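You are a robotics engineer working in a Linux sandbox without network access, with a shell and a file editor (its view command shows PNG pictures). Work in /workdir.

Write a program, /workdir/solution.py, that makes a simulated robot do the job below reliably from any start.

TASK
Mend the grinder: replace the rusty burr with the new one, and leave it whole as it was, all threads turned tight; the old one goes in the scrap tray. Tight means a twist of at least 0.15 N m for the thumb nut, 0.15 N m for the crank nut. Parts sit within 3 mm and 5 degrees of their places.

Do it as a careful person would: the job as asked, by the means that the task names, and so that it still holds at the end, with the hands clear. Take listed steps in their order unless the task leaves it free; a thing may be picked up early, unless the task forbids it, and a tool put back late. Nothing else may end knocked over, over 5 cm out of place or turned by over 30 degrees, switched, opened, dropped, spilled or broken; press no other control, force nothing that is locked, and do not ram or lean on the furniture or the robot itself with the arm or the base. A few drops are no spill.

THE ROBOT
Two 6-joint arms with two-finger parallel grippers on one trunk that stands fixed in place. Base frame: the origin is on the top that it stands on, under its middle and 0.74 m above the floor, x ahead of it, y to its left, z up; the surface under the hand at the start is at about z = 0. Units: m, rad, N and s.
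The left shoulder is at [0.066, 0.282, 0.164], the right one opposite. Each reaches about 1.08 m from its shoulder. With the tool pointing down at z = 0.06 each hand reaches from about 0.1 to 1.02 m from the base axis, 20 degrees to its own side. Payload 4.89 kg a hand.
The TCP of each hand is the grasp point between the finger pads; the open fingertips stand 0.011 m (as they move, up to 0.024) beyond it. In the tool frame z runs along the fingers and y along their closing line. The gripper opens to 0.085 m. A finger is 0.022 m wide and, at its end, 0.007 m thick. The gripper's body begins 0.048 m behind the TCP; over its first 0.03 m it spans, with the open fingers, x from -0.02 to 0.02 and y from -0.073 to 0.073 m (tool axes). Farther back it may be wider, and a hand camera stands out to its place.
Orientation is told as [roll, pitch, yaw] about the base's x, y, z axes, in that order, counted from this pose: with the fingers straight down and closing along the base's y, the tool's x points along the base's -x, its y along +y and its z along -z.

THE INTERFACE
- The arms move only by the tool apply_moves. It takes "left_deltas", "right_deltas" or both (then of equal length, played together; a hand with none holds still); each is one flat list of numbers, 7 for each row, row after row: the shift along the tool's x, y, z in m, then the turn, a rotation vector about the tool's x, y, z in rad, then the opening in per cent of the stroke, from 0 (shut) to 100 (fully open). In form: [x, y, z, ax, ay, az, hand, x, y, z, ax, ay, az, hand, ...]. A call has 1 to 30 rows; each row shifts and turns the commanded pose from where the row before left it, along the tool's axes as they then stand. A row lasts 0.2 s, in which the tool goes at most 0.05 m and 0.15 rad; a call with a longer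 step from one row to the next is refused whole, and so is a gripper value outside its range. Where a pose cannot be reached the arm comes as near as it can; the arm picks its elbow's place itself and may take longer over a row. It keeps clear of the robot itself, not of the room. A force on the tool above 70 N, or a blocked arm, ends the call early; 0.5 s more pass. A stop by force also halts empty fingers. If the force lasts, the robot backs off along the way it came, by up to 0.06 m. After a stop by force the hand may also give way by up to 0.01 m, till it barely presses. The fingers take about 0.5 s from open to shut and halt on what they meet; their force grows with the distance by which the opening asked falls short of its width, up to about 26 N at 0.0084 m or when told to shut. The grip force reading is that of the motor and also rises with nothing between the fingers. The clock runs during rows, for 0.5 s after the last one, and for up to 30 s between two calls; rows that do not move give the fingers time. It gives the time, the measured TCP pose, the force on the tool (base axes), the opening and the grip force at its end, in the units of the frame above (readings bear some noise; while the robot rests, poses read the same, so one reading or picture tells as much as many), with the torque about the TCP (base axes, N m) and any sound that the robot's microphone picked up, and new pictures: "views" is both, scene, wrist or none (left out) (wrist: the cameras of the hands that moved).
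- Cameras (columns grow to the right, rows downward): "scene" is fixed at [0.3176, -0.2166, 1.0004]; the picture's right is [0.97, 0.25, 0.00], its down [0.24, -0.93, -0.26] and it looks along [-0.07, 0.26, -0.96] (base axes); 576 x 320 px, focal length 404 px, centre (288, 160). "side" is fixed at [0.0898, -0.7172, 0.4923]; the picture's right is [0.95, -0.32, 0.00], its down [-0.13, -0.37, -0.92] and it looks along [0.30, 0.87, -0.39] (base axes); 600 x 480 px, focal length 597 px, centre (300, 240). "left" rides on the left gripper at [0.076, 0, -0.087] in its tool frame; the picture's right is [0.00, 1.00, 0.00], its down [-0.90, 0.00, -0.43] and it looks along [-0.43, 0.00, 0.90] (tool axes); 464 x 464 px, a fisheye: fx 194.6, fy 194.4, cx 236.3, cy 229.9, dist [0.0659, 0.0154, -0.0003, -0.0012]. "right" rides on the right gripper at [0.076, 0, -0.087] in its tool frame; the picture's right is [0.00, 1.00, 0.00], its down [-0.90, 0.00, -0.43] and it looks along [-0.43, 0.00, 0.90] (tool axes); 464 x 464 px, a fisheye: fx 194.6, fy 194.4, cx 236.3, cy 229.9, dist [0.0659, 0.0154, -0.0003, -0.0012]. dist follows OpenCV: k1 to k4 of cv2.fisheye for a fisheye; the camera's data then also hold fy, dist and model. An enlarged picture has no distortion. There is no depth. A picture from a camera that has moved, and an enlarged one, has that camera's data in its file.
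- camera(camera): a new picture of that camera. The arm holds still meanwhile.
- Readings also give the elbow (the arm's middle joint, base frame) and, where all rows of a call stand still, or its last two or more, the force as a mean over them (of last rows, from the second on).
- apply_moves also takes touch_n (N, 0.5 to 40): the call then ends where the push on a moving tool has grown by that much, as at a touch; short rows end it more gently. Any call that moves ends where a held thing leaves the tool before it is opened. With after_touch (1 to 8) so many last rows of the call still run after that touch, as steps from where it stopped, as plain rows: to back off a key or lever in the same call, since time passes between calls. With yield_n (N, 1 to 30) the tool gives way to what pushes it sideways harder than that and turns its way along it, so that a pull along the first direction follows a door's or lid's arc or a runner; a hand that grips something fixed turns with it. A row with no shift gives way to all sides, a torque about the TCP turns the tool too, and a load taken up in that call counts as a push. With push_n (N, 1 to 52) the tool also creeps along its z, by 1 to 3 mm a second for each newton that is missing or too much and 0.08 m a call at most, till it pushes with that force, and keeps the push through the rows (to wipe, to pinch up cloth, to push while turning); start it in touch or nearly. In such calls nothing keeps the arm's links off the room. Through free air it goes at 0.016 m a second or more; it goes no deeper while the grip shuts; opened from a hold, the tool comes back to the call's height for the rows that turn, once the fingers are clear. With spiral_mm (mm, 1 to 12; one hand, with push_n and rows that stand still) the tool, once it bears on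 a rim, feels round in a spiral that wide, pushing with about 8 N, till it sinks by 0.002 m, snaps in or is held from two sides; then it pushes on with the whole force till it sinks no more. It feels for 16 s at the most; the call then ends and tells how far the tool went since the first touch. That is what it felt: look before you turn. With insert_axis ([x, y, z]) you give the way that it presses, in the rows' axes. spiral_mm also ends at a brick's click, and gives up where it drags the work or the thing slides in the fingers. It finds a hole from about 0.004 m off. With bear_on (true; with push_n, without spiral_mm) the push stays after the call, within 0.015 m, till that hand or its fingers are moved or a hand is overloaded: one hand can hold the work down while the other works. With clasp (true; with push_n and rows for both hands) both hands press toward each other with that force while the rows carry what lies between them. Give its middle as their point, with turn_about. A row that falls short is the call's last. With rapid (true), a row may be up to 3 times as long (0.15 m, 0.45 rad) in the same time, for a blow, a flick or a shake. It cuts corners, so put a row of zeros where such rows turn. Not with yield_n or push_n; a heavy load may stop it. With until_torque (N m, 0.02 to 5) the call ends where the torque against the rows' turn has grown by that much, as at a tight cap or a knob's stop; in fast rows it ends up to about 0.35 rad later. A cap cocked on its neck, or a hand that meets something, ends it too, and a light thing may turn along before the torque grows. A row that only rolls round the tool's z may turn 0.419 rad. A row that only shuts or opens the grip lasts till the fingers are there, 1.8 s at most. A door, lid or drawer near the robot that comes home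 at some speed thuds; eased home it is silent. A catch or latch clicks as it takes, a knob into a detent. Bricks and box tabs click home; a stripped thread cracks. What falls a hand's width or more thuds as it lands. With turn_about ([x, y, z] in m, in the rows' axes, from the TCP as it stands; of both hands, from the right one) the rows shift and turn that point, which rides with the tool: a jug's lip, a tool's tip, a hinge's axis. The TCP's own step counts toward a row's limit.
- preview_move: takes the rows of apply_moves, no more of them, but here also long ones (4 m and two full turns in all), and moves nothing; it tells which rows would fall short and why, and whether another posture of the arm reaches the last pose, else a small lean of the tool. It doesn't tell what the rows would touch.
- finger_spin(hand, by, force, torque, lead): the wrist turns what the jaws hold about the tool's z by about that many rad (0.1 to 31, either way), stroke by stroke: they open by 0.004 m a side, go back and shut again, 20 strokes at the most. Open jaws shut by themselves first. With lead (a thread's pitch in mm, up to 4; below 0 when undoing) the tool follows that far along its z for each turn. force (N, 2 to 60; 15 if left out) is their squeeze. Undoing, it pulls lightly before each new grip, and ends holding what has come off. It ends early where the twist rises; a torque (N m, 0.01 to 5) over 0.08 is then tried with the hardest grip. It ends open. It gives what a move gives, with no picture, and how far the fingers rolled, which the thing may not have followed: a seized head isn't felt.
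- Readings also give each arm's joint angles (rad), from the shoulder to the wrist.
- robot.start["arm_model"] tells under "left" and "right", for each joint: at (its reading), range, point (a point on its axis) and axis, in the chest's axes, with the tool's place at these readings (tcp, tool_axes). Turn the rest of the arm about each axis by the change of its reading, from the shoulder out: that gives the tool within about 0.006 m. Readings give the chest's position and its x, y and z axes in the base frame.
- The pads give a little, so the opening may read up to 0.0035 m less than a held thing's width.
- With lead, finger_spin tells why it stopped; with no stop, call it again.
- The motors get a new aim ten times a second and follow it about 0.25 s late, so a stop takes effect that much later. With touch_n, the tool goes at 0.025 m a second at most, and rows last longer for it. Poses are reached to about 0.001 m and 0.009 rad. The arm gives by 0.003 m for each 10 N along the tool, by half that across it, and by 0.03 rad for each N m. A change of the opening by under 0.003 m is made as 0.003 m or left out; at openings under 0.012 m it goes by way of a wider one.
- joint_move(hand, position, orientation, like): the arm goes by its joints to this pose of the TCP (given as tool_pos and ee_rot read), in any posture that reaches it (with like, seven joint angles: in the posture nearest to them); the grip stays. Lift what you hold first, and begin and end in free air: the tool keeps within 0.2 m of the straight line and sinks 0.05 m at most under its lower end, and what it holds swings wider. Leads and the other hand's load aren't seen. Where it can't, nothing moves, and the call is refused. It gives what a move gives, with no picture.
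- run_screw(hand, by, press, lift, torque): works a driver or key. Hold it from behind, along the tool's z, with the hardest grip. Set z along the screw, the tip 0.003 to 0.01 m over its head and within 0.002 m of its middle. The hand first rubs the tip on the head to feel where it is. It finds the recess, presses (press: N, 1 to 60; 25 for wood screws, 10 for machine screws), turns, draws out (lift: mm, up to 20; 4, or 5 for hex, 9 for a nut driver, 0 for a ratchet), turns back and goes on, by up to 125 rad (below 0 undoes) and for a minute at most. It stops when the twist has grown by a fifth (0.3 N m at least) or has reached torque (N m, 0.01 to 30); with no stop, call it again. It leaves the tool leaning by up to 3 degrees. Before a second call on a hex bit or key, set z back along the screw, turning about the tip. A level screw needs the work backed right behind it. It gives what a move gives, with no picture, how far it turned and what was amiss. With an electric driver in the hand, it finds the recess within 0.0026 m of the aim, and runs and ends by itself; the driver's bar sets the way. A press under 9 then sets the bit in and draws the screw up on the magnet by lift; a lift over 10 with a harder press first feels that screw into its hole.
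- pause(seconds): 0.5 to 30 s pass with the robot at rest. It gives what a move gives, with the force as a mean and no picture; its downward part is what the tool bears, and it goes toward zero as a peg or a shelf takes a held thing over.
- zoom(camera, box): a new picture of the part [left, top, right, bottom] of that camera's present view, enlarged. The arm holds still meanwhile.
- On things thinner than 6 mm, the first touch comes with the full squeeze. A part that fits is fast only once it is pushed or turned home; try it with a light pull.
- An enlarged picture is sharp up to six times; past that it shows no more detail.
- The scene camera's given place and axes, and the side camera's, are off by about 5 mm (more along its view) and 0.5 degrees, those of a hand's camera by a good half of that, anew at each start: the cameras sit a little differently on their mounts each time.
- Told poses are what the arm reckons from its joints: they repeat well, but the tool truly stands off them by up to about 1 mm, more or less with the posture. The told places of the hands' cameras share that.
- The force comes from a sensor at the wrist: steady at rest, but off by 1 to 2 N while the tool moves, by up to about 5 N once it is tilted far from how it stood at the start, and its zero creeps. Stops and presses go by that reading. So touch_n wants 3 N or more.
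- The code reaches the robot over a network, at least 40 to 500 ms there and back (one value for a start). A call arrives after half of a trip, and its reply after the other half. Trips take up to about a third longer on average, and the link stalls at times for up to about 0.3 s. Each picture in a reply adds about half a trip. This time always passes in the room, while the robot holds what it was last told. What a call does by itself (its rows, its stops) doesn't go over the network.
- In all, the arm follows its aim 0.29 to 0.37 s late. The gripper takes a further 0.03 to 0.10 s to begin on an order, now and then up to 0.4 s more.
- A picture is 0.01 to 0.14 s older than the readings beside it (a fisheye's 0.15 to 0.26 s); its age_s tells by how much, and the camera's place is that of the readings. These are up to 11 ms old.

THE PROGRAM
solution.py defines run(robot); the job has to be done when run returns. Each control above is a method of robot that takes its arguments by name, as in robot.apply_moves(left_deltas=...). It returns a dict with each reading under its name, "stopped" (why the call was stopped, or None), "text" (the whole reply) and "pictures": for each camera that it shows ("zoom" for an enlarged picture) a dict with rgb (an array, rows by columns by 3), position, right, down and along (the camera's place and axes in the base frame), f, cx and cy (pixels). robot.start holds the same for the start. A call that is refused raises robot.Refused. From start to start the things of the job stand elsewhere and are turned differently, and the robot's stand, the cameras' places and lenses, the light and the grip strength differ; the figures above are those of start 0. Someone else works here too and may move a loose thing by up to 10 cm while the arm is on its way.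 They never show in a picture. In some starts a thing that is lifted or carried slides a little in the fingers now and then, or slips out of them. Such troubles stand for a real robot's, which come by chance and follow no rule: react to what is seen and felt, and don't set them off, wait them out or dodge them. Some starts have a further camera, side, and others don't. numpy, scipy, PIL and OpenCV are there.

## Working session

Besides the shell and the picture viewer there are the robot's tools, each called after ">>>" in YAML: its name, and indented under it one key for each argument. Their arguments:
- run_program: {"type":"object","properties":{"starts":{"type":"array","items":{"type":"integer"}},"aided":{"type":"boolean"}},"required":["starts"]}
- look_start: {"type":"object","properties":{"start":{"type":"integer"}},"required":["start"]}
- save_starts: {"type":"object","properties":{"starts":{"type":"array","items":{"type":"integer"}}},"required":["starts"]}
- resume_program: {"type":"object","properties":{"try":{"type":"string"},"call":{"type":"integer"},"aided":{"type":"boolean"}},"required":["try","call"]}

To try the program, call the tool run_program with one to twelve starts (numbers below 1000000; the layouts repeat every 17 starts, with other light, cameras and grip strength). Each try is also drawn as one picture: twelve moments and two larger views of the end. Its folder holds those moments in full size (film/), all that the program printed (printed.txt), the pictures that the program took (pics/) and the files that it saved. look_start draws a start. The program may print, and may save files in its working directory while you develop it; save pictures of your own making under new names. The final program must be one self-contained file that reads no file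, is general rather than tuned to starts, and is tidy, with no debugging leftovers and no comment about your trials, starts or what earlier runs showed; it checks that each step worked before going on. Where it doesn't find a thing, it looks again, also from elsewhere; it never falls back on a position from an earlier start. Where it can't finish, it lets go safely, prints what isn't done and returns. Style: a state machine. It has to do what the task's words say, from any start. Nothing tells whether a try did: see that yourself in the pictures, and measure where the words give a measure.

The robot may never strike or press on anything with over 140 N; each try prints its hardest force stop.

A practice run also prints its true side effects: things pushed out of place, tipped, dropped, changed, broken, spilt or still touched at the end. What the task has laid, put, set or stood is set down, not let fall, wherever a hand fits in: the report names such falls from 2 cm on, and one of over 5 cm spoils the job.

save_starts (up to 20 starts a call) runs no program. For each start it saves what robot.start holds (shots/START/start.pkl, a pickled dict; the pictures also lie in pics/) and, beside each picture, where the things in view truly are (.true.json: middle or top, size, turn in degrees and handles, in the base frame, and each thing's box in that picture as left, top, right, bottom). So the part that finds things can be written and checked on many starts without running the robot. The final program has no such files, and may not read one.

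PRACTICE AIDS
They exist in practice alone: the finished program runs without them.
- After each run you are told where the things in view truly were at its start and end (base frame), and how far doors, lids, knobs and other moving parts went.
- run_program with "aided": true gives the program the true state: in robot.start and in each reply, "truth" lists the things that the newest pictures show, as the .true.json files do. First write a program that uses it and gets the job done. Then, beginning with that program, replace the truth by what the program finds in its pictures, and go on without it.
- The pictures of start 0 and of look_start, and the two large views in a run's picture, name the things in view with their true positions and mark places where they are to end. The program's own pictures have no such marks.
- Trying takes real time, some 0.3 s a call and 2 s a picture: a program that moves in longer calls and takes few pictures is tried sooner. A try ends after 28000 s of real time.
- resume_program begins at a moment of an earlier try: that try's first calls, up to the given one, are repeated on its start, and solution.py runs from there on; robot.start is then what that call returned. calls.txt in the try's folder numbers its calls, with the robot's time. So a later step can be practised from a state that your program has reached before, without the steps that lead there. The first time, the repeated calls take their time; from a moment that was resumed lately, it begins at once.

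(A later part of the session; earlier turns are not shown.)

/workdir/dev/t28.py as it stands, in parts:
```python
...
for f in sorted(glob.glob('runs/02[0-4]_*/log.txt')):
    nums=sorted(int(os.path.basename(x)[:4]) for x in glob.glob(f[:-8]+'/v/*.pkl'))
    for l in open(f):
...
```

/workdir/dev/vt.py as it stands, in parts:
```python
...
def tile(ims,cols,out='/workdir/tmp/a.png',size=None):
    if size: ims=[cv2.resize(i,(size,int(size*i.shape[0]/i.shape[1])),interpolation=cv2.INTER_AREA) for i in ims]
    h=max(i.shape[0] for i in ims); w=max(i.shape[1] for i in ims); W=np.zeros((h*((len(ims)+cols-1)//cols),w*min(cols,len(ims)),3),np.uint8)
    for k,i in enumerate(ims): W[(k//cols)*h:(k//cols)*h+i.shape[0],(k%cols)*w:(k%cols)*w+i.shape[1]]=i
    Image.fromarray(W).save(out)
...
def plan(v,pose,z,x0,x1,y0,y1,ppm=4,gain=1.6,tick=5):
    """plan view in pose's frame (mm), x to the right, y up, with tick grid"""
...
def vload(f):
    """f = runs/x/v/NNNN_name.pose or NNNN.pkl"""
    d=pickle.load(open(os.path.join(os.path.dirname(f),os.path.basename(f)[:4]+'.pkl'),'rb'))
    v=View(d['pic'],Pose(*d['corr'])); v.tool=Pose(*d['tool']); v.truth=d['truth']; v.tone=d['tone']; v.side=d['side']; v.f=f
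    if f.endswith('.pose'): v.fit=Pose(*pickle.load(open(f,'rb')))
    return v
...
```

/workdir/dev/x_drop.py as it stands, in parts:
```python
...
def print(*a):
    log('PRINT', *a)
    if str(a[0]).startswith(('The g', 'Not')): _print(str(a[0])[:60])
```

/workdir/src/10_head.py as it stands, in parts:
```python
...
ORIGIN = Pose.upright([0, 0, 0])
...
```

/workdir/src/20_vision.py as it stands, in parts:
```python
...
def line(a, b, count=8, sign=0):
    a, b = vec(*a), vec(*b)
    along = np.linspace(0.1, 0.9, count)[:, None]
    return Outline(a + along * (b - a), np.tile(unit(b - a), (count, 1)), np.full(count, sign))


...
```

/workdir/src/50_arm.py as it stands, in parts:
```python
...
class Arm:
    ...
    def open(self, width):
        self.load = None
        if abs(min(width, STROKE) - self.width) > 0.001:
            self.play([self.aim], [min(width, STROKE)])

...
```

```bash
cd /workdir && for s in 37 38 42; do echo "#### $s"; grep -E 'DROP|PRINT|=====' runs/029_start$s/log.txt | grep -v RECOVER | cut -c1-150 | tail -n +4 | head -48; done
```

```text
#### 37
[76 161s] ===== 3 UNDO_CRANK_NUT crank nut
[182 390s] ===== 4 LIFT_OFF crank
[222 454s] ===== 5 UNDO_THUMB_NUT first thumb nut
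[334 669s] ===== 6 UNDO_THUMB_NUT second thumb nut
[423 855s] DROP second thumb nut [ 0.331  -0.0434  0.1565]
[428 870s] PRINT UNDO_THUMB_NUT: the second thumb nut is not in the right fingers
[435 888s] ===== 8 SEARCH second thumb nut
[447 907s] ===== 9 UNDO_THUMB_NUT second thumb nut
[490 984s] ===== 10 LIFT_OFF hopper
[531 1052s] ===== 11 SCRAP_OLD_BURR rusty burr
[572 1122s] ===== 12 PUT_ON new burr
[605 1179s] DROP new burr [0.3549 0.2923 0.2424]
[608 1184s] PRINT PUT_ON: the new burr is not in the left fingers
[614 1195s] ===== 14 SEARCH new burr
[665 1356s] ===== 15 STAND_UP new burr
[665 1356s] PRINT STAND_UP: there is no way to take up the new burr
[670 1369s] ===== 17 SEARCH new burr
[703 1485s] ===== 18 STAND_UP new burr
[703 1485s] PRINT STAND_UP: there is no way to take up the new burr
[708 1499s] ===== 20 SEARCH new burr
[714 1508s] ===== 21 STAND_UP new burr
[714 1508s] PRINT STAND_UP: there is no way to take up the new burr
[718 1520s] ===== 23 SEARCH new burr
[724 1529s] ===== 24 STAND_UP new burr
[724 1529s] PRINT STAND_UP: there is no way to take up the new burr
[728 1541s] ===== 26 SEARCH new burr
[734 1551s] ===== 27 STAND_UP new burr
[734 1551s] PRINT STAND_UP: there is no way to take up the new burr
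[738 1563s] ===== 29 SEARCH new burr
[744 1572s] ===== 30 STAND_UP new burr
[744 1572s] PRINT STAND_UP: there is no way to take up the new burr
[748 1584s] ===== 32 SEARCH new burr
[754 1594s] ===== 33 STAND_UP new burr
[754 1594s] PRINT STAND_UP: there is no way to take up the new burr
[757 1604s] ===== 35 SEARCH new burr
[763 1614s] ===== 36 STAND_UP new burr
[763 1614s] PRINT STAND_UP: there is no way to take up the new burr
[766 1624s] ===== 38 SEARCH new burr
[772 1634s] ===== 39 STAND_UP new burr
[772 1634s] PRINT STAND_UP: there is no way to take up the new burr
[772 1634s] ===== 40 GIVE_UP new burr
[774 1646s] PRINT Not done: the new burr is not fitted; the hopper is not fitted; the first thumb nut is not fitted; the second thumb nut is not fitte
#### 38
[77 194s] ===== 3 UNDO_CRANK_NUT crank nut
[175 436s] ===== 4 LIFT_OFF crank
[197 481s] DROP crank [0.3307 0.0375 0.1955]
[200 489s] PRINT LIFT_OFF: the crank is not in the left fingers
[206 500s] ===== 6 SEARCH crank
[409 1376s] ===== 7 STAND_UP crank
[409 1376s] PRINT STAND_UP: there is no way to take up the crank
[414 1400s] ===== 9 SEARCH crank
[420 1411s] ===== 10 STAND_UP crank
[420 1411s] PRINT STAND_UP: there is no way to take up the crank
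[425 1437s] ===== 12 SEARCH crank
[446 1512s] ===== 13 STAND_UP crank
[446 1512s] PRINT STAND_UP: there is no way to take up the crank
[450 1536s] ===== 15 SEARCH crank
[642 2295s] ===== 16 STAND_UP crank
[642 2295s] PRINT STAND_UP: there is no way to take up the crank
[647 2323s] ===== 18 SEARCH crank
[804 2940s] ===== 19 STAND_UP crank
[804 2940s] PRINT STAND_UP: there is no way to take up the crank
[808 2963s] ===== 21 SEARCH crank
[814 2973s] ===== 22 STAND_UP crank
[814 2973s] PRINT STAND_UP: there is no way to take up the crank
[818 2999s] ===== 24 SEARCH crank
[824 3010s] ===== 25 STAND_UP crank
[824 3010s] PRINT STAND_UP: there is no way to take up the crank
[828 3032s] ===== 27 SEARCH crank
[947 3536s] ===== 28 STAND_UP crank
[947 3536s] ===== 29 UNDO_THUMB_NUT first thumb nut
[1056 3789s] ===== 30 UNDO_THUMB_NUT second thumb nut
[1157 4025s] ===== 31 LIFT_OFF hopper
[1200 4110s] ===== 32 SEARCH crank
[1265 4380s] ===== 33 STAND_UP crank
[1265 4380s] PRINT STAND_UP: there is no way to take up the crank
[1270 4408s] ===== 35 SEARCH crank
[1276 4418s] ===== 36 STAND_UP crank
[1276 4418s] PRINT STAND_UP: there is no way to take up the crank
[1276 4418s] ===== 37 GIVE_UP crank
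[1280 4448s] PRINT Not done: the rusty burr is not in the scrap tray; the new burr is not fitted; the hopper is not fitted; the first thumb nut is not
#### 42
[76 153s] ===== 3 UNDO_CRANK_NUT crank nut
[132 299s] PRINT UNDO_CRANK_NUT: the crank nut is not in the left fingers
[138 308s] ===== 5 SEARCH crank nut
[144 316s] ===== 6 UNDO_CRANK_NUT crank nut
[200 412s] ===== 7 LIFT_OFF crank
[239 470s] ===== 8 UNDO_THUMB_NUT first thumb nut
[333 655s] DROP first thumb nut [0.2868 0.0896 0.1815]
[336 660s] PRINT UNDO_THUMB_NUT: the first thumb nut is not in the left fingers
[342 669s] ===== 10 SEARCH first thumb nut
[348 679s] ===== 11 UNDO_THUMB_NUT first thumb nut
[401 758s] ===== 12 UNDO_THUMB_NUT second thumb nut
[707 1215s] ===== 13 LIFT_OFF hopper
[733 1255s] DROP hopper [0.2881 0.128  0.35  ]
[736 1261s] PRINT LIFT_OFF: the hopper is not in the left fingers
[742 1271s] ===== 15 SEARCH hopper
[855 1552s] ===== 16 STAND_UP hopper
[885 1607s] ===== 17 SEARCH hopper
[891 1618s] ===== 18 SCRAP_OLD_BURR rusty burr
[937 1698s] ===== 19 PUT_ON new burr
[989 1786s] ===== 20 PUT_ON hopper
[1029 1854s] ===== 21 FIT_THUMB_NUT first thumb nut
[1232 2160s] ===== 22 FIT_THUMB_NUT second thumb nut
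[1257 2195s] DROP second thumb nut [0.2295 0.1388 0.2575]
[1260 2200s] PRINT FIT_THUMB_NUT: the second thumb nut is not in the left fingers
[1266 2210s] ===== 24 SEARCH second thumb nut
[1411 2530s] PRINT SEARCH: the right arm was stopped in row 10 (right hand): the force on the tool passed its limit at 70 N (the readings are from aft
[1417 2542s] ===== 26 SEARCH second thumb nut
[1551 2830s] PRINT SEARCH: the right arm was stopped in row 5 (right hand): the force on the tool passed its limit at 70 N (the readings are from afte
[1557 2843s] ===== 28 SEARCH second thumb nut
[1719 3186s] ===== 29 FIT_THUMB_NUT second thumb nut
[1730 3211s] PRINT FIT_THUMB_NUT: the second thumb nut is not seen where it should be
[1734 3217s] ===== 31 SEARCH second thumb nut
[1740 3226s] ===== 32 FIT_THUMB_NUT second thumb nut
[1781 3287s] PRINT FIT_THUMB_NUT: the second thumb nut is not in the left fingers
[1786 3295s] ===== 34 SEARCH second thumb nut
[1985 3736s] ===== 35 STAND_UP second thumb nut
[1985 3736s] ===== 36 UNDO_THUMB_NUT first thumb nut
[2095 3939s] ===== 37 LIFT_OFF hopper
[2136 3999s] ===== 38 SEARCH second thumb nut
[2196 4118s] ===== 39 STAND_UP second thumb nut
[2201 4132s] PRINT STAND_UP: the second thumb nut is not seen where it should be
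[2205 4139s] ===== 41 SEARCH second thumb nut
[2212 4156s] PRINT SEARCH: the left arm fell short
[2217 4165s] ===== 43 SEARCH second thumb nut
[2232 4189s] ===== 44 STAND_UP second thumb nut
[2240 4203s] PRINT STAND_UP: the left arm fell short
[2247 4215s] ===== 46 SEARCH second thumb nut
[2253 4224s] ===== 47 STAND_UP second thumb nut
```

```bash
cd /workdir && awk '$1==1411 || $1==1410 || $1==1551 || $1==1550 || $1==132 || $1==131 || $1==130' runs/029_start42/trace.txt | cut -c1-330; ls runs/029_start36 runs/029_start36/film | head -40; ls runs/029_start36/v | awk '$1>="1064"' | head -5
```

```text
130 apply_moves {'right_deltas': 4} t=290.8 l [0.2107, 0.0581, 0.2549] [-0.005, -0.002, 1.976] F[-0.1, -0.7, -0.6] T[0.12, -0.03, -0.02] w0.0264 q2.806 | r [0.266, -0.0722, 0.2418] [-0.005, -1.133, 1.981] F[-1.7, -0.6, 1.7] T[-0.14, -0.25, -0.26] w0.0504 q-2.302 []
131 apply_moves {'right_deltas': 24} t=297.6 l [0.2107, 0.0581, 0.2549] [-0.005, -0.002, 1.976] F[-0.4, -0.3, -0.2] T[0.06, -0.06, -0.02] w0.0264 q2.806 | r [0.4196, -0.38, 0.3997] [0.0, 0.0, 0.0] F[-0.1, 0.3, -0.2] T[-0.03, -0.01, -0.01] w0.0504 q-0.269 []
132 apply_moves {'left_deltas': 14} t=299.2 l [0.2485, 0.0976, 0.2799] [-0.002, 0.0, 1.976] F[-0.7, -0.8, -0.1] T[0.13, -0.1, -0.03] w0.0 q2.651 | r [0.4196, -0.38, 0.3997] [0.0, 0.002, 0.0] F[-0.2, 0.2, -0.3] T[-0.01, -0.02, 0.0] w0.0504 q-0.269 ['stopped in row 4 (left hand): the held thing left the tool; the commanded pose is
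1410 zoom {'camera': 'right', 'box': [274, 68, 352, 146]} t=0.0  ['3.45 times; it has an f, cx and cy of its own']
1411 apply_moves {'right_deltas': 12} t=2530.5 l [0.4199, 0.4207, 0.3997] [-0.002, 0.002, 0.0] F[-0.4, -0.8, -0.5] T[0.1, -0.05, 0.0] w0.0121 q-0.386 | r [0.3379, -0.4874, 0.0923] [0.01, 0.002, -0.525] F[0.6, 2.3, 0.3] T[-0.05, 0.01, 0.0] w0.0616 q-0.209 ['stops so far: 1, the hardest at 70 N', 'stopped in row 10 (right hand): t
1550 zoom {'camera': 'right', 'box': [196, 101, 274, 179]} t=0.0  ['4.84 times; it has an f, cx and cy of its own']
1551 apply_moves {'right_deltas': 6} t=2830.2 l [0.421, 0.4207, 0.3995] [-0.007, 0.001, 0.002] F[-0.3, -0.2, -0.3] T[0.02, -0.04, -0.01] w0.024 q-0.384 | r [0.3072, -0.4986, 0.0915] [0.004, -0.003, 1.051] F[-0.5, 1.6, 0.2] T[-0.08, 0.01, 0.04] w0.0733 q-1.904 ['stops so far: 2, the hardest at 70 N', 'stopped in row 5 (right hand
runs/029_start36:
calls.txt
film
film.png
log.txt
pics
printed.txt
solution.py
trace.txt
v

runs/029_start36/film:
00_0s.png
01_93s.png
02_254s.png
03_496s.png
04_941s.png
05_1287s.png
06_1773s.png
07_2429s.png
08_3326s.png
09_3886s.png
10_4539s.png
11_5106s.png
1069.pkl
1069_box.jpg
1069_box.pose
1072.pkl
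1075.pkl
```

View /workdir/runs/029_start36/film.png

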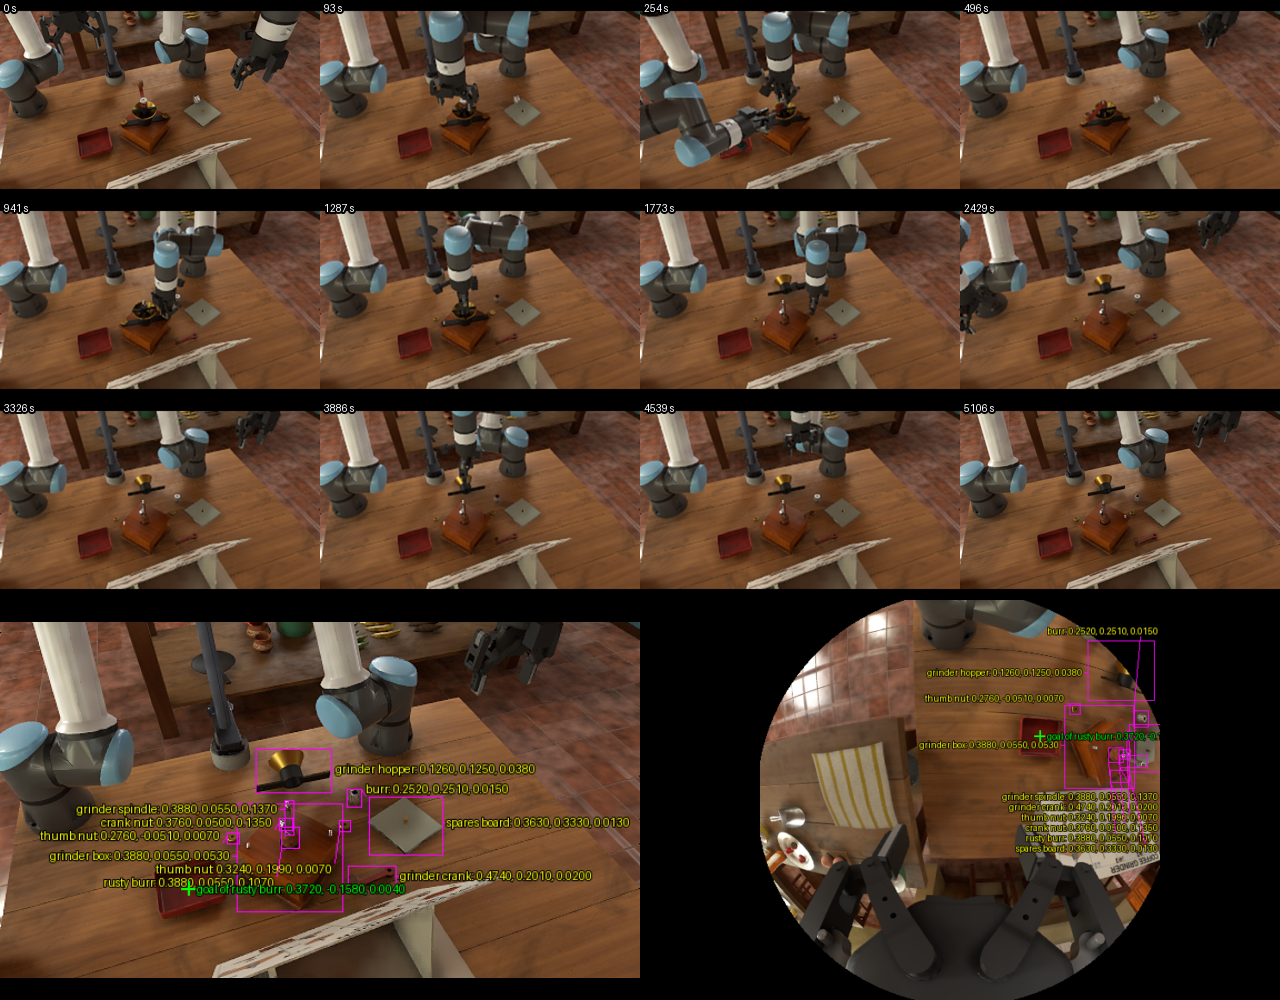

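```bash
cd /workdir && cat dev/vt.py | head -40; cat dev/m1.py; ls -d runs/02[0-4]* | tr '\n' ' '; sed -n 1,75p src/20_vision.py
```

```text
import pickle,glob,sys,json,os
for f in sorted(glob.glob('/workdir/src/*.py')): exec(compile(open(f).read(),f,'exec'))
from PIL import Image, ImageDraw
np.set_printoptions(precision=4,suppress=True,linewidth=160)
def load(f,corr=ORIGIN):
    pic,L=pickle.load(open(f,'rb')); v=View(pic,corr); v.L=L; v.pic=pic; return v
def draw(view,outs,scale=1,gain=1.5,label=''):
    im=np.clip(view.rgb*gain,0,255).astype(np.uint8); im=cv2.resize(im,None,fx=scale,fy=scale,interpolation=cv2.INTER_CUBIC)
    for o,col in zip(outs,[(0,255,0),(0,255,255),(255,0,255),(255,255,0)]*5):
        P=o.points if hasattr(o,'points') else np.atleast_2d(o)
        for u,v in (view.project(P)+0.5)*scale-0.5:
            if abs(u)<5000 and abs(v)<5000: cv2.circle(im,(int(u*16),int(v*16)),16,col,-1,cv2.LINE_AA,4)
    cv2.putText(im,label,(3,14),0,0.5,(255,255,0)); return im
def tile(ims,cols,out='/workdir/tmp/a.png',size=None):
    if size: ims=[cv2.resize(i,(size,int(size*i.shape[0]/i.shape[1])),interpolation=cv2.INTER_AREA) for i in ims]
    h=max(i.shape[0] for i in ims); w=max(i.shape[1] for i in ims); W=np.zeros((h*((len(ims)+cols-1)//cols),w*min(cols,len(ims)),3),np.uint8)
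    for k,i in enumerate(ims): W[(k//cols)*h:(k//cols)*h+i.shape[0],(k%cols)*w:(k%cols)*w+i.shape[1]]=i
    Image.fromarray(W).save(out)
def truth0(s):
    T={}
    for f in glob.glob(f'/workdir/shots/{s%17}/pics/*.true.json'):
        for t in json.load(open(f))['things']: T.setdefault(t['name'],t)
    return T
def plan(v,pose,z,x0,x1,y0,y1,ppm=4,gain=1.6,tick=5):
    """plan view in pose's frame (mm), x to the right, y up, with tick grid"""
    xs=np.arange(x0*ppm,x1*ppm)/ppm/1000; ys=np.arange(y1*ppm,y0*ppm,-1)/ppm/1000
    P=np.stack(np.broadcast_arrays(xs[None],ys[:,None],z),-1)
    im=np.clip(sample(v.rgb,v.project(pose.apply(P)))*gain,0,255).astype(np.uint8).copy()
    for x in range(-1000,1000,tick):
        for y in range(-1000,1000,tick):
            if x0<x<x1 and y0<y<y1: cv2.circle(im,((x-x0)*ppm,(y1-y)*ppm),1 if x and y else 2,(0,255,0) if x%(2*tick)==0 and y%(2*tick)==0 else (0,120,255),-1)
    return im
def vload(f):
    """f = runs/x/v/NNNN_name.pose or NNNN.pkl"""
    d=pickle.load(open(os.path.join(os.path.dirname(f),os.path.basename(f)[:4]+'.pkl'),'rb'))
    v=View(d['pic'],Pose(*d['corr'])); v.tool=Pose(*d['tool']); v.truth=d['truth']; v.tone=d['tone']; v.side=d['side']; v.f=f
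    if f.endswith('.pose'): v.fit=Pose(*pickle.load(open(f,'rb')))
    return v
def T_of(v,name,near=None):
    T=[t for t in v.truth if t['name']==name and 'centre' in t]
exec(open('/workdir/dev/vt.py').read())
ims=[]
for f in sys.argv[3:]:
    if f.endswith('.pkl'): ims.append(draw(vload(f),[],gain=1.4,label=f[-20:]))
    else: ims.append(np.array(Image.open(f)))
tile(ims,int(sys.argv[1]),size=int(sys.argv[2]))
runs/020_start10 runs/020_start12 runs/020_start13 runs/020_start16 runs/020_start2 runs/020_start3 runs/020_start6 runs/020_start7 runs/021_start10 runs/021_start8 runs/022_start10 runs/022_start8 runs/023_start10 runs/023_start12 runs/023_start15 runs/023_start17 runs/023_start18 runs/023_start2 runs/023_start21 runs/023_start22 runs/023_start3 runs/023_start6 runs/023_start7 runs/023_start8 runs/024_start18 runs/024_start2 runs/024_start20 runs/024_start23 runs/024_start24 runs/024_start28 runs/024_start30 runs/024_start31 runs/024_start33 runs/024_start43 runs/024_start6 runs/024_start7 # ---------------------------------------------------------------- pictures and edge fitting

RED, GREY = vec(2.5, -5, 2.5), vec(-3, 0, 3)


class View:
    """A picture, with the camera's pose corrected by its measured mounting error.

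    screens are what stands in the camera's way, as blocks in the axes of the tool.
    """

    def __init__(self, picture, correction=ORIGIN, tool=ORIGIN, screens=()):
        self.tool, self.screens = tool, screens
        axes = np.column_stack([picture['right'], picture['down'], picture['along']])
        self.told = Pose(np.array(picture['position'], float), Rotation.from_matrix(axes).as_matrix())
        self.pose = self.told @ correction
        self.focal = vec(picture['f'], picture.get('fy', picture['f']))
        self.centre = vec(picture['cx'], picture['cy']) - 0.5
        self.dist = picture['dist'] if picture.get('model') == 'fisheye' else None
        self.rgb = np.asarray(picture['rgb'], np.float32)
        self.tones = cv2.GaussianBlur(np.log(self.rgb + 20), (0, 0), 1.0)

    def project(self, points):
        local = (np.asarray(points) - self.pose.p) @ self.pose.R
        return self.centre + self.focal * image_plane(local, self.dist)

    def inside(self, pixels, margin=3):
        height, width = self.rgb.shape[:2]
        u, v = pixels[..., 0], pixels[..., 1]
        framed = (u > margin) & (u < width - margin) & (v > margin) & (v < height - margin)
        return framed if self.dist is None else framed & (np.linalg.norm(pixels - self.centre, axis=-1) < 0.47 * width)

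    def outline(self, shape, pose):
        """The edges of a shape at that pose that the camera can see, in the shape's axes."""
        outline = shape.seen_from(pose.inverse().apply(self.pose.p))
        points, eye = (self.tool.inverse() @ pose).apply(outline.points), self.tool.inverse().apply(self.pose.p)
        hidden = np.zeros(len(points), bool)
        for screen in self.screens:
            hidden |= screen.between(points, eye)
        return outline if hidden.mean() > 0.7 else outline.only(~hidden)

    def table_tone(self):
        table, valid = self.top_down(self.tones, at_height(self.pose.p, 0) * [1, 0.7, 1], 0.0, 15, 0.015)
        return np.median(table[valid], axis=0)

    def coloured(self, colour, table_tone):
        """The same view, bright only where it stands out from the table's tone toward that colour."""
        view = copy.copy(self)
        view.tones = np.repeat(((self.tones - table_tone) @ colour > 1)[..., None], 3, -1).astype(np.float32)
        return view

    def top_down(self, image, centre, z, reach, cell):
        """The image laid onto the level plane at height z, indexed [x, y], and where it is valid."""
        steps = np.arange(-reach, reach + 1) * cell
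        grid = np.stack(np.meshgrid(centre[0] + steps, centre[1] + steps, [z], indexing='ij'), -1)
        pixels = self.project(grid[:, :, 0])
        return sample(image, pixels), self.inside(pixels)


def image_plane(local, dist=None):
    """Points in a camera's axes, projected for a focal length of 1."""
    if dist is None:
        return local[..., :2] / np.maximum(local[..., 2:], 1e-3)
    off_axis = np.maximum(np.linalg.norm(local[..., :2], axis=-1, keepdims=True), 1e-9)
    angle = np.minimum(np.arctan2(off_axis, local[..., 2:]), 1.6)
    bend = 1 + sum(k * angle ** (2 * i + 2) for i, k in enumerate(dist))
    return local[..., :2] * angle * bend / off_axis


def sample(image, pixels):
    return cv2.remap(image, pixels.astype(np.float32), None, cv2.INTER_LINEAR,
                     borderMode=cv2.BORDER_REPLICATE)


@dataclass(frozen=True)
```

```bash
cd /workdir && cat > dev/t30.py <<'E'
exec(open('/workdir/dev/vt.py').read())
import re
by={}
for d in sorted(glob.glob('runs/0[12]*_start*')):
    s=int(d.split('start')[1]); fs=sorted(glob.glob(d+'/v/*.pkl'))
    if len(fs)>2 and int(os.path.basename(fs[0])[:4])<8: by[s%17]=fs[:2]
ims=[]
for L in sorted(by):
    try: vs=[vload(f) for f in by[L]]
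    except Exception as e: print(L,e); continue
    a=[plan(v,ORIGIN,0,-200,1000,-900,900,ppm=0.2,tick=5000,gain=1.3) for v in vs]
    h=a[0].shape[0]//2
    im=np.vstack([a[1][:h],a[0][h:]]).copy()
    for y in (-.4,.4,-.5,.5): cv2.line(im,(40,int((0.9-y)*200)),(60,int((0.9-y)*200)),(0,255,0),1)
    cv2.line(im,(160,170),(160,190),(0,255,0),1)
    cv2.putText(im,str(L),(3,14),0,0.5,(255,255,0)); ims.append(im)
print(sorted(by)); tile(ims,6)
E
python3 dev/t30.py
```

```text
[0, 1, 2, 3, 4, 5, 6, 7, 8, 9, 10, 11, 12, 13, 14, 15, 16]
```

View /workdir/tmp/a.png

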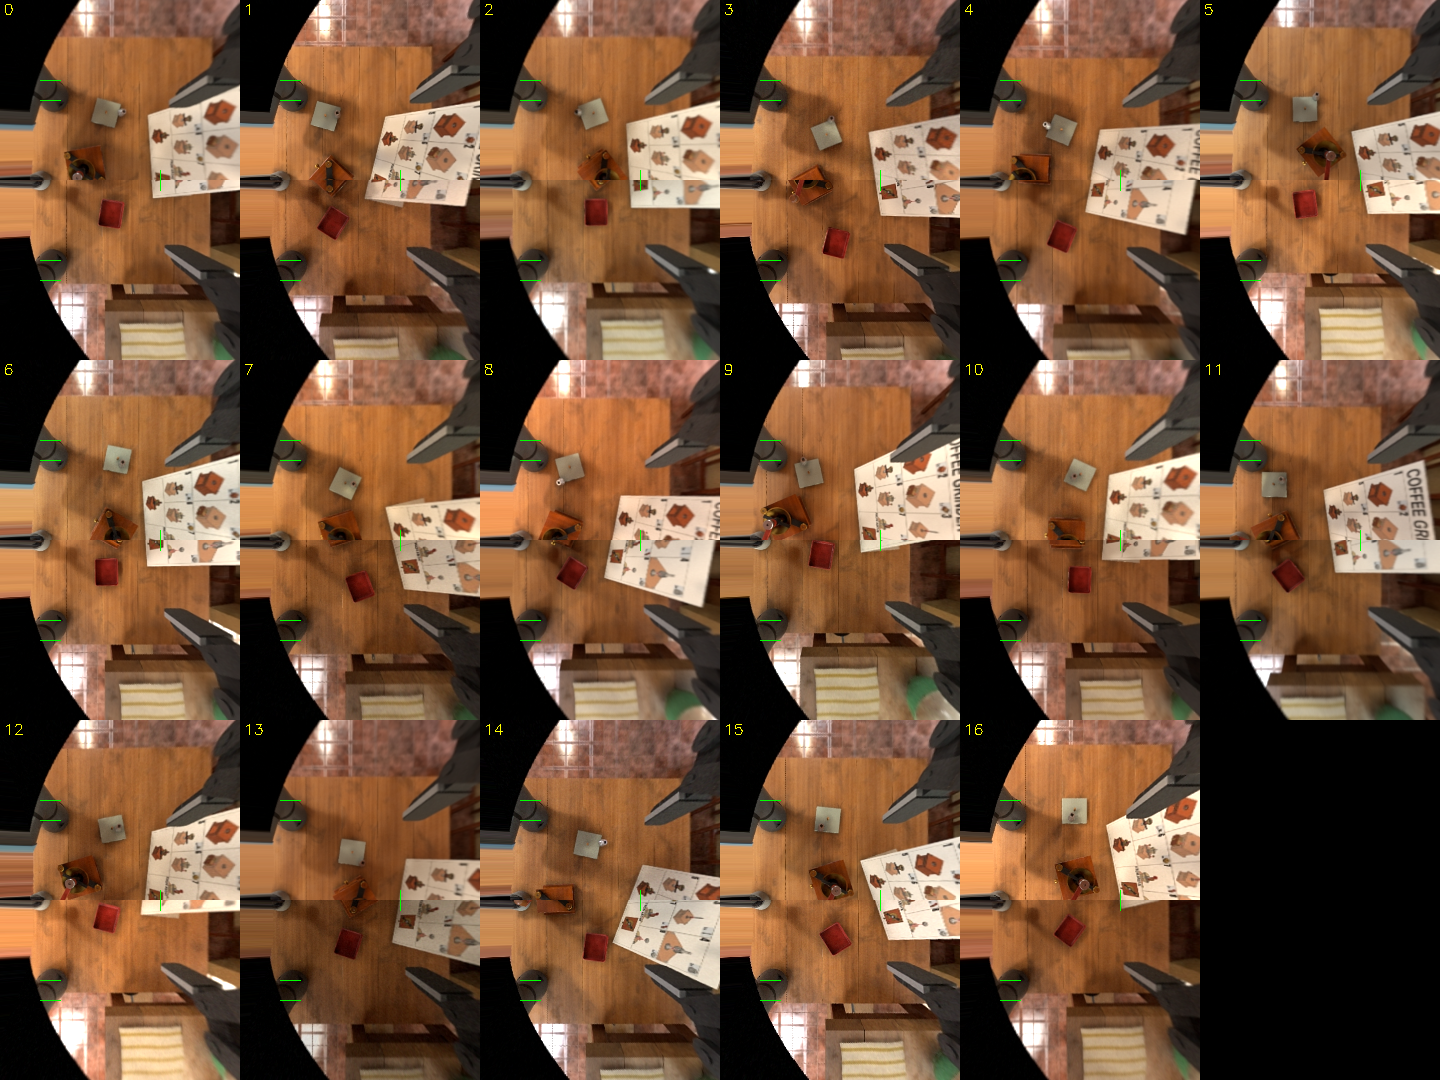

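```bash
cd /workdir && cat dev/mc.py && sed -n 1,200p dev/dry.py | cut -c1-220
```

```text
"""Monte Carlo of drops in the dry run: usage mc.py seed count [part]"""
import sys; A=sys.argv; sys.argv=['x']; exec(open('/workdir/dev/dry.py').read().split("if __name__")[0])
import io,contextlib
PARTS=[CRANK_NUT,CRANK,THUMB_NUTS[0],THUMB_NUTS[1],HOPPER,OLD_BURR,NEW_BURR]
def trial(seed,verbose=False):
    rng=np.random.default_rng(seed); s=int(rng.integers(17)); part=PARTS[rng.integers(7)] if len(A)<4 or A[3]=='v' else PARTS[int(A[3])]; nth=0 if part in BURRS else int(rng.integers(2))
    job=make(s); st=dict(n=0,info=None); sd,ins=job.hands.set_down,job.hands.insert; rb=job.link.robot
    def drop(arm,to):
        if arm.load is not part: return
        st['n']+=1
        if st['n']!=nth+1: return
        mid=job.poses[part].p+(to.p-job.poses[part].p)*rng.random()**2
        for _ in range(200):
            xy=at_height(mid+rng.normal(0,.06,3),0); k=rng.integers(len(part.rests)); onbox=job.scene.over(BOX,xy,-.02)
            pose=part.lying(rotation(UP*rng.uniform(0,TURN))@part.rests[k],at_height(xy,BOX_TOP*onbox))
            pts=pose.apply(part.shape.points)[::3]; pts=np.column_stack([pts,np.zeros(len(pts))])
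            if job.scene.room(pts,[part])>-.0005 and gap(pts,FIXTURES)>-.01: break
        job.true[part]=pose; st['info']='%s nth %d at %s tilt %.0f'%(part.name,nth,pose.apply(part.middle).round(3),math.degrees(pose.tilt)); arm.load=None
        raise Trouble('dropped')
    job.hands.set_down=lambda arm,pose:(drop(arm,pose),sd(arm,pose))[1]
    job.hands.insert=lambda arm,seat,e:(drop(arm,seat),ins(arm,seat,e))[1]
    out=io.StringIO(); t=time.time()
    with contextlib.redirect_stdout(sys.stdout if verbose else out):
        try: go(job,verbose=verbose)
        except Exception: print(traceback.format_exc())
    L=out.getvalue().split('\n'); ok='The grinder is mended.' in L
    print(seed,'L%d'%s,'OK ' if ok else 'BAD',st['info'],'regrasps',job.regrasps,'troubles',len(job.troubles),'%.0fs'%(time.time()-t),'' if ok and len(job.troubles)<2 else list(dict.fromkeys(l[:70] for l in L[1:] if l and 'Not done' not in l))[:3] if 'Traceback' not in out.getvalue() else L[-6:],flush=True)
for seed in range(int(A[1]),int(A[1])+int(A[2])): trial(seed,A[-1]=='v')
"""planner dry run: ideal robot, eyes replaced by a known world"""
exec(open('/workdir/dev/vt.py').read())
import time, traceback
class Fake:
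    class Refused(Exception): pass
    def __init__(self,s):
        self.start=pickle.load(open(f'/workdir/shots/{s}/start.pkl','rb')); self.r=dict(self.start); self.calls=0; self.rows=0; self.job=None; self.r['stopped']=None
    def pose(self,h): return Pose(vec(*self.r[h+'_tool_pos']),Rotation.from_euler('xyz',self.r[h+'_ee_rot']).as_matrix()@TOOL_DOWN)
    def apply_moves(self,left_deltas=None,right_deltas=None,**k):
        h='left' if left_deltas else 'right'; D=np.reshape(left_deltas or right_deltas,(-1,7)); p=self.pose(h); self.calls+=1; self.rows+=len(D)
        arm=self.job.arms[h=='right']
        for d in D:
            roll=np.abs(d[3:5]).max()<1e-4 and np.abs(d[:2]).max()<1e-4
            if np.linalg.norm(d[:3])>.05 or np.linalg.norm(d[3:6])>(.419 if roll else .15): raise RuntimeError(('row too long',d))
            p=p@Pose(d[:3],rotation(d[3:6]))
        self.r[h+'_tool_pos']=list(p.p); self.r[h+'_ee_rot']=list(Rotation.from_matrix(p.R@TOOL_DOWN).as_euler('xyz'))
        w=D[-1,6]/100*.085; self.r[h+'_opening']=w if w>0 else arm.span*(not self.empty)
        self.r['stopped']='torque' if 'until_torque' in k and self.job.scene.turns[self.job.part]>6.1 else None
        self.r[h+'_torque']=[0,0,.3*(w==0 and self.job.scene.turns.get(self.job.part,0)>6)]
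        return dict(self.r)
    empty=False
    def pause(self,**k): self.calls+=1; self.r['stopped']=None; return dict(self.r)
    def camera(self,camera): self.calls+=1; return dict(self.r)
    def zoom(self,camera,box): self.calls+=1; return dict(self.r,pictures=dict(zoom=self.start['pictures'][camera]))
def world(s):
    T=pickle.load(open('/workdir/dev/truth.pkl','rb'))[s]; W={}
    g=lambda n,dy=0: Pose.upright(at_height(T[n]['centre'],0),math.radians(T[n]['yaw']+dy))
    W[BOX]=g('grinder box',45); W[TRAY]=g('scrap tray'); W[BOARD]=g('spares board')
    return T,W
LEAF={}
def make(s,verbose=False):
    rb=Fake(s); job=Job(rb); rb.job=job; e=job.eyes; T,W=world(s); P=job.poses
    W[LEAFLET]=Pose(*pickle.load(open('/workdir/dev/leaf.pkl','rb'))[s])
    job.T=T; job.true={}
    def scan(things):
        for arm in e.arms[::-1]: arm.travel(LOOKOUTS[0][arm.side])
        return {t:W[t] for t in things}
    e.scan=scan
    def locate(thing,arm=None): e.look(at_height(P[thing].p,e.outline(thing).points[0,2]),.29,.115,arm)
    e.locate=locate
    st=dict(first=True)
    def locate_crank(arm):
        locate(BOX,arm)
        if st['first']: e.point_crank(math.radians(T['grinder crank']['yaw'])); st['first']=False
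    e.locate_crank=locate_crank
    sw=job.hands.swing_crank
    def swing_crank(yaw): sw(yaw); e.point_crank(yaw)
    job.hands.swing_crank=swing_crank
    e.locate_spindle=lambda arm:(locate(BOX,arm),e.look(P[SPINDLE].p,.15,.02,arm))
    def locate_screw(arm,n): seat=job.scene.seat(n); arm.look_down(at_height(seat.p,STUD_TOP if n in THUMB_NUTS else SPINDLE_TOP),.15,.02); return seat
    e.locate_screw=locate_screw
    def calibrate(arm):
        n=Pose.upright(P[CRANK_NUT].p); ne=arm.neutral_yaw(n.p)
        for turn,o in CALIBRATION_VIEWS: arm.travel(tool_pose(n.spun(ne+turn).apply(o),ne+turn))
    e.calibrate=calibrate
    e.sight=lambda *a,**k:None; e.measure_load=lambda *a:None
    b=T['burr']; job.true[NEW_BURR]=NEW_BURR.lying(rotation(UP*math.radians(b['yaw'])),at_height(b['centre'],.01))
    if b['tilt']>3:
        out=unit(at_height(vec(*b['centre'])-W[BOARD].p,0)); l=W[BOARD].R.T@out; i=int(abs(l[1])>abs(l[0])); out=W[BOARD].R[:,i]*np.sign(l[i]); t=math.radians(b['tilt'])
        job.true[NEW_BURR]=NEW_BURR.lying(swing(UP,UP*math.cos(t)+out*math.sin(t))@rotation(UP*math.radians(b['yaw'])),at_height(b['centre'],0))
    ins=e.inspect
    def inspect(part,guess):
        global resolve,all_round_match
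        tr=job.true.pop(part,None) or guess
        resolve=lambda *a:(tr,1.0); all_round_match=lambda *a:1.0
        r=ins(part,tr)
        if not r[1]: print('   inspect false',part.name,e.possible(part,tr))
        return tr,1.0
    e.inspect=inspect
    e.hunt=lambda part,last:(e.look(at_height(last.p,0),.32,.1),e.confirm(part,last))[1]
    return job
def go(job,until=None,verbose=False):
    while job.state is not State.DONE and not (until and until(job)):
        t=time.process_time(); st,part=job.state,job.part; job.step(); t=time.process_time()-t
        if verbose and st is not State.PLAN or t>12: print('  ',st.name,part and part.name,'%.0fs'%t,part in job.poses and (job.poses[part].p.round(3),round(job.poses[part].tilt,2)),flush=True)
if __name__=='__main__':
    for s in map(int,sys.argv[1].split(',')):
        t=time.time(); print('start',s,flush=True); job=make(s)
        try: go(job,verbose=len(sys.argv)>2)
        except Exception: traceback.print_exc()
        print('  calls',job.link.robot.calls,'rows',job.link.robot.rows,'troubles',len(job.troubles),'%.0fs'%(time.time()-t),[(k[0].side[0],k[1].name[0],round(v[1],2)) for k,v in job.hands.sectors.items()],flush=True)
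```

```bash
cd /workdir && python3 dev/m1.py 4 300 $(ls runs/029_start28/v/*hopper.jpg | tail -1) $(ls runs/029_start37/v/*new_burr.jpg | tail -1) $(ls runs/029_start38/v/*crank.jpg | tail -1)  $(ls runs/029_start42/v/*crank.jpg | tail -1); for s in 28 37 38; do grep resolve runs/029_start$s/log.txt | tail -2 | cut -c1-170; done; grep -E 'DROP|PRINT|=====' runs/029_start42/log.txt | grep -v RECOVER | cut -c1-150 | tail -n 8; sed -n '/^\[206 /,/^\[409 /p' runs/029_start38/log.txt | grep -E 'resolve|suspects.*0\.' | grep -v "\[\]" | head -14 | cut -c1-170
```

```text
[894 1710s] resolve hopper m=0.75 [367.2 -46.1  38.6] yaw 86.3 tilt 72.4  | T [0.367, -0.046, 0.04] -94.0 72
[903 1733s] resolve hopper m=0.74 [367.1 -46.2  38.5] yaw 86.3 tilt 72.4  | T [0.367, -0.046, 0.04] -94.0 72
[763 1614s] resolve new burr m=0.84 [164.8 263.5  16. ] yaw 43.9 tilt 105.2  | T [0.164, 0.263, 0.016] 44.0 106
[772 1634s] resolve new burr m=0.89 [164.8 263.2  16. ] yaw 44.6 tilt 105.3  | T [0.164, 0.263, 0.016] 44.0 106
[1265 4380s] resolve crank m=0.67 [318.  105.   13.9] yaw -174.1 tilt 94.1 d=[ 112.    20.3 -116.6] | T [0.318, 0.105, 0.012] -174.0 91
[1276 4418s] resolve crank m=0.66 [317.5 105.2  12.6] yaw -174.1 tilt 93.9  | T [0.318, 0.105, 0.012] -174.0 91
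[2247 4215s] ===== 46 SEARCH second thumb nut
[2253 4224s] ===== 47 STAND_UP second thumb nut
[2258 4240s] PRINT STAND_UP: the second thumb nut is not seen where it should be
[2264 4254s] ===== 49 SEARCH second thumb nut
[2270 4263s] ===== 50 STAND_UP second thumb nut
[2274 4270s] PRINT STAND_UP: the second thumb nut is not seen where it should be
[2274 4270s] ===== 51 GIVE_UP second thumb nut
[2279 4283s] PRINT Not done: the hopper is not fitted; the first thumb nut is not fitted; the second thumb nut is not fitted; the crank is not fitted;
[209 506s] suspects [0.3242 0.0251] ['[0.319 0.105 0.008] 0.68', '[0.256 0.033 0.038] 0.46', '[0.263 0.045 0.097] 0.43']
[215 532s] resolve crank m=0.72 [318.5 104.5   7.4] yaw -173.6 tilt 92.1  | T [0.318, 0.105, 0.012] -174.0 91
[221 564s] resolve crank m=0.46 [266.1  33.   37.1] yaw 86.1 tilt 93.2  | T [0.318, 0.105, 0.012] -174.0 91
[224 598s] suspects [0.4  0.04] ['[0.321 0.075 0.012] 0.60', '[0.318 0.103 0.012] 0.54']
[227 608s] suspects [0.24 0.04] ['[0.238 0.04  0.098] 0.52', '[0.235 0.045 0.169] 0.47', '[0.272 0.061 0.009] 0.47']
[234 642s] suspects [ 0.24 -0.12] ['[ 0.207 -0.033  0.011] 0.42']
[241 662s] resolve crank m=0.45 [322.4  75.   18.3] yaw -175.4 tilt 90.1  | T [0.318, 0.105, 0.012] -174.0 91
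[247 701s] resolve crank m=0.34 [249.7  42.7  82.4] yaw 67.1 tilt 8.5  | T [0.318, 0.105, 0.012] -174.0 91
[253 737s] resolve crank m=0.43 [236.2  55.5 134.3] yaw -93.5 tilt 92.7  | T [0.318, 0.105, 0.012] -174.0 91
[259 771s] resolve crank m=0.43 [272.6  55.5  32.1] yaw 87.7 tilt 101.2  | T [0.318, 0.105, 0.012] -174.0 91
[265 801s] resolve crank m=0.51 [240.2  60.3  77.2] yaw -94.5 tilt 97.8  | T [0.318, 0.105, 0.012] -174.0 91
[268 822s] suspects [0.4 0.2] ['[0.319 0.107 0.011] 0.52']
[271 834s] suspects [0.24 0.2 ] ['[0.204 0.151 0.011] 0.48', '[0.2   0.169 0.1  ] 0.45', '[0.313 0.107 0.013] 0.43']
[277 863s] suspects [0.08 0.04] ['[0.117 0.08  0.1  ] 0.50', '[0.1   0.095 0.011] 0.48', '[0.102 0.114 0.012] 0.46']
```

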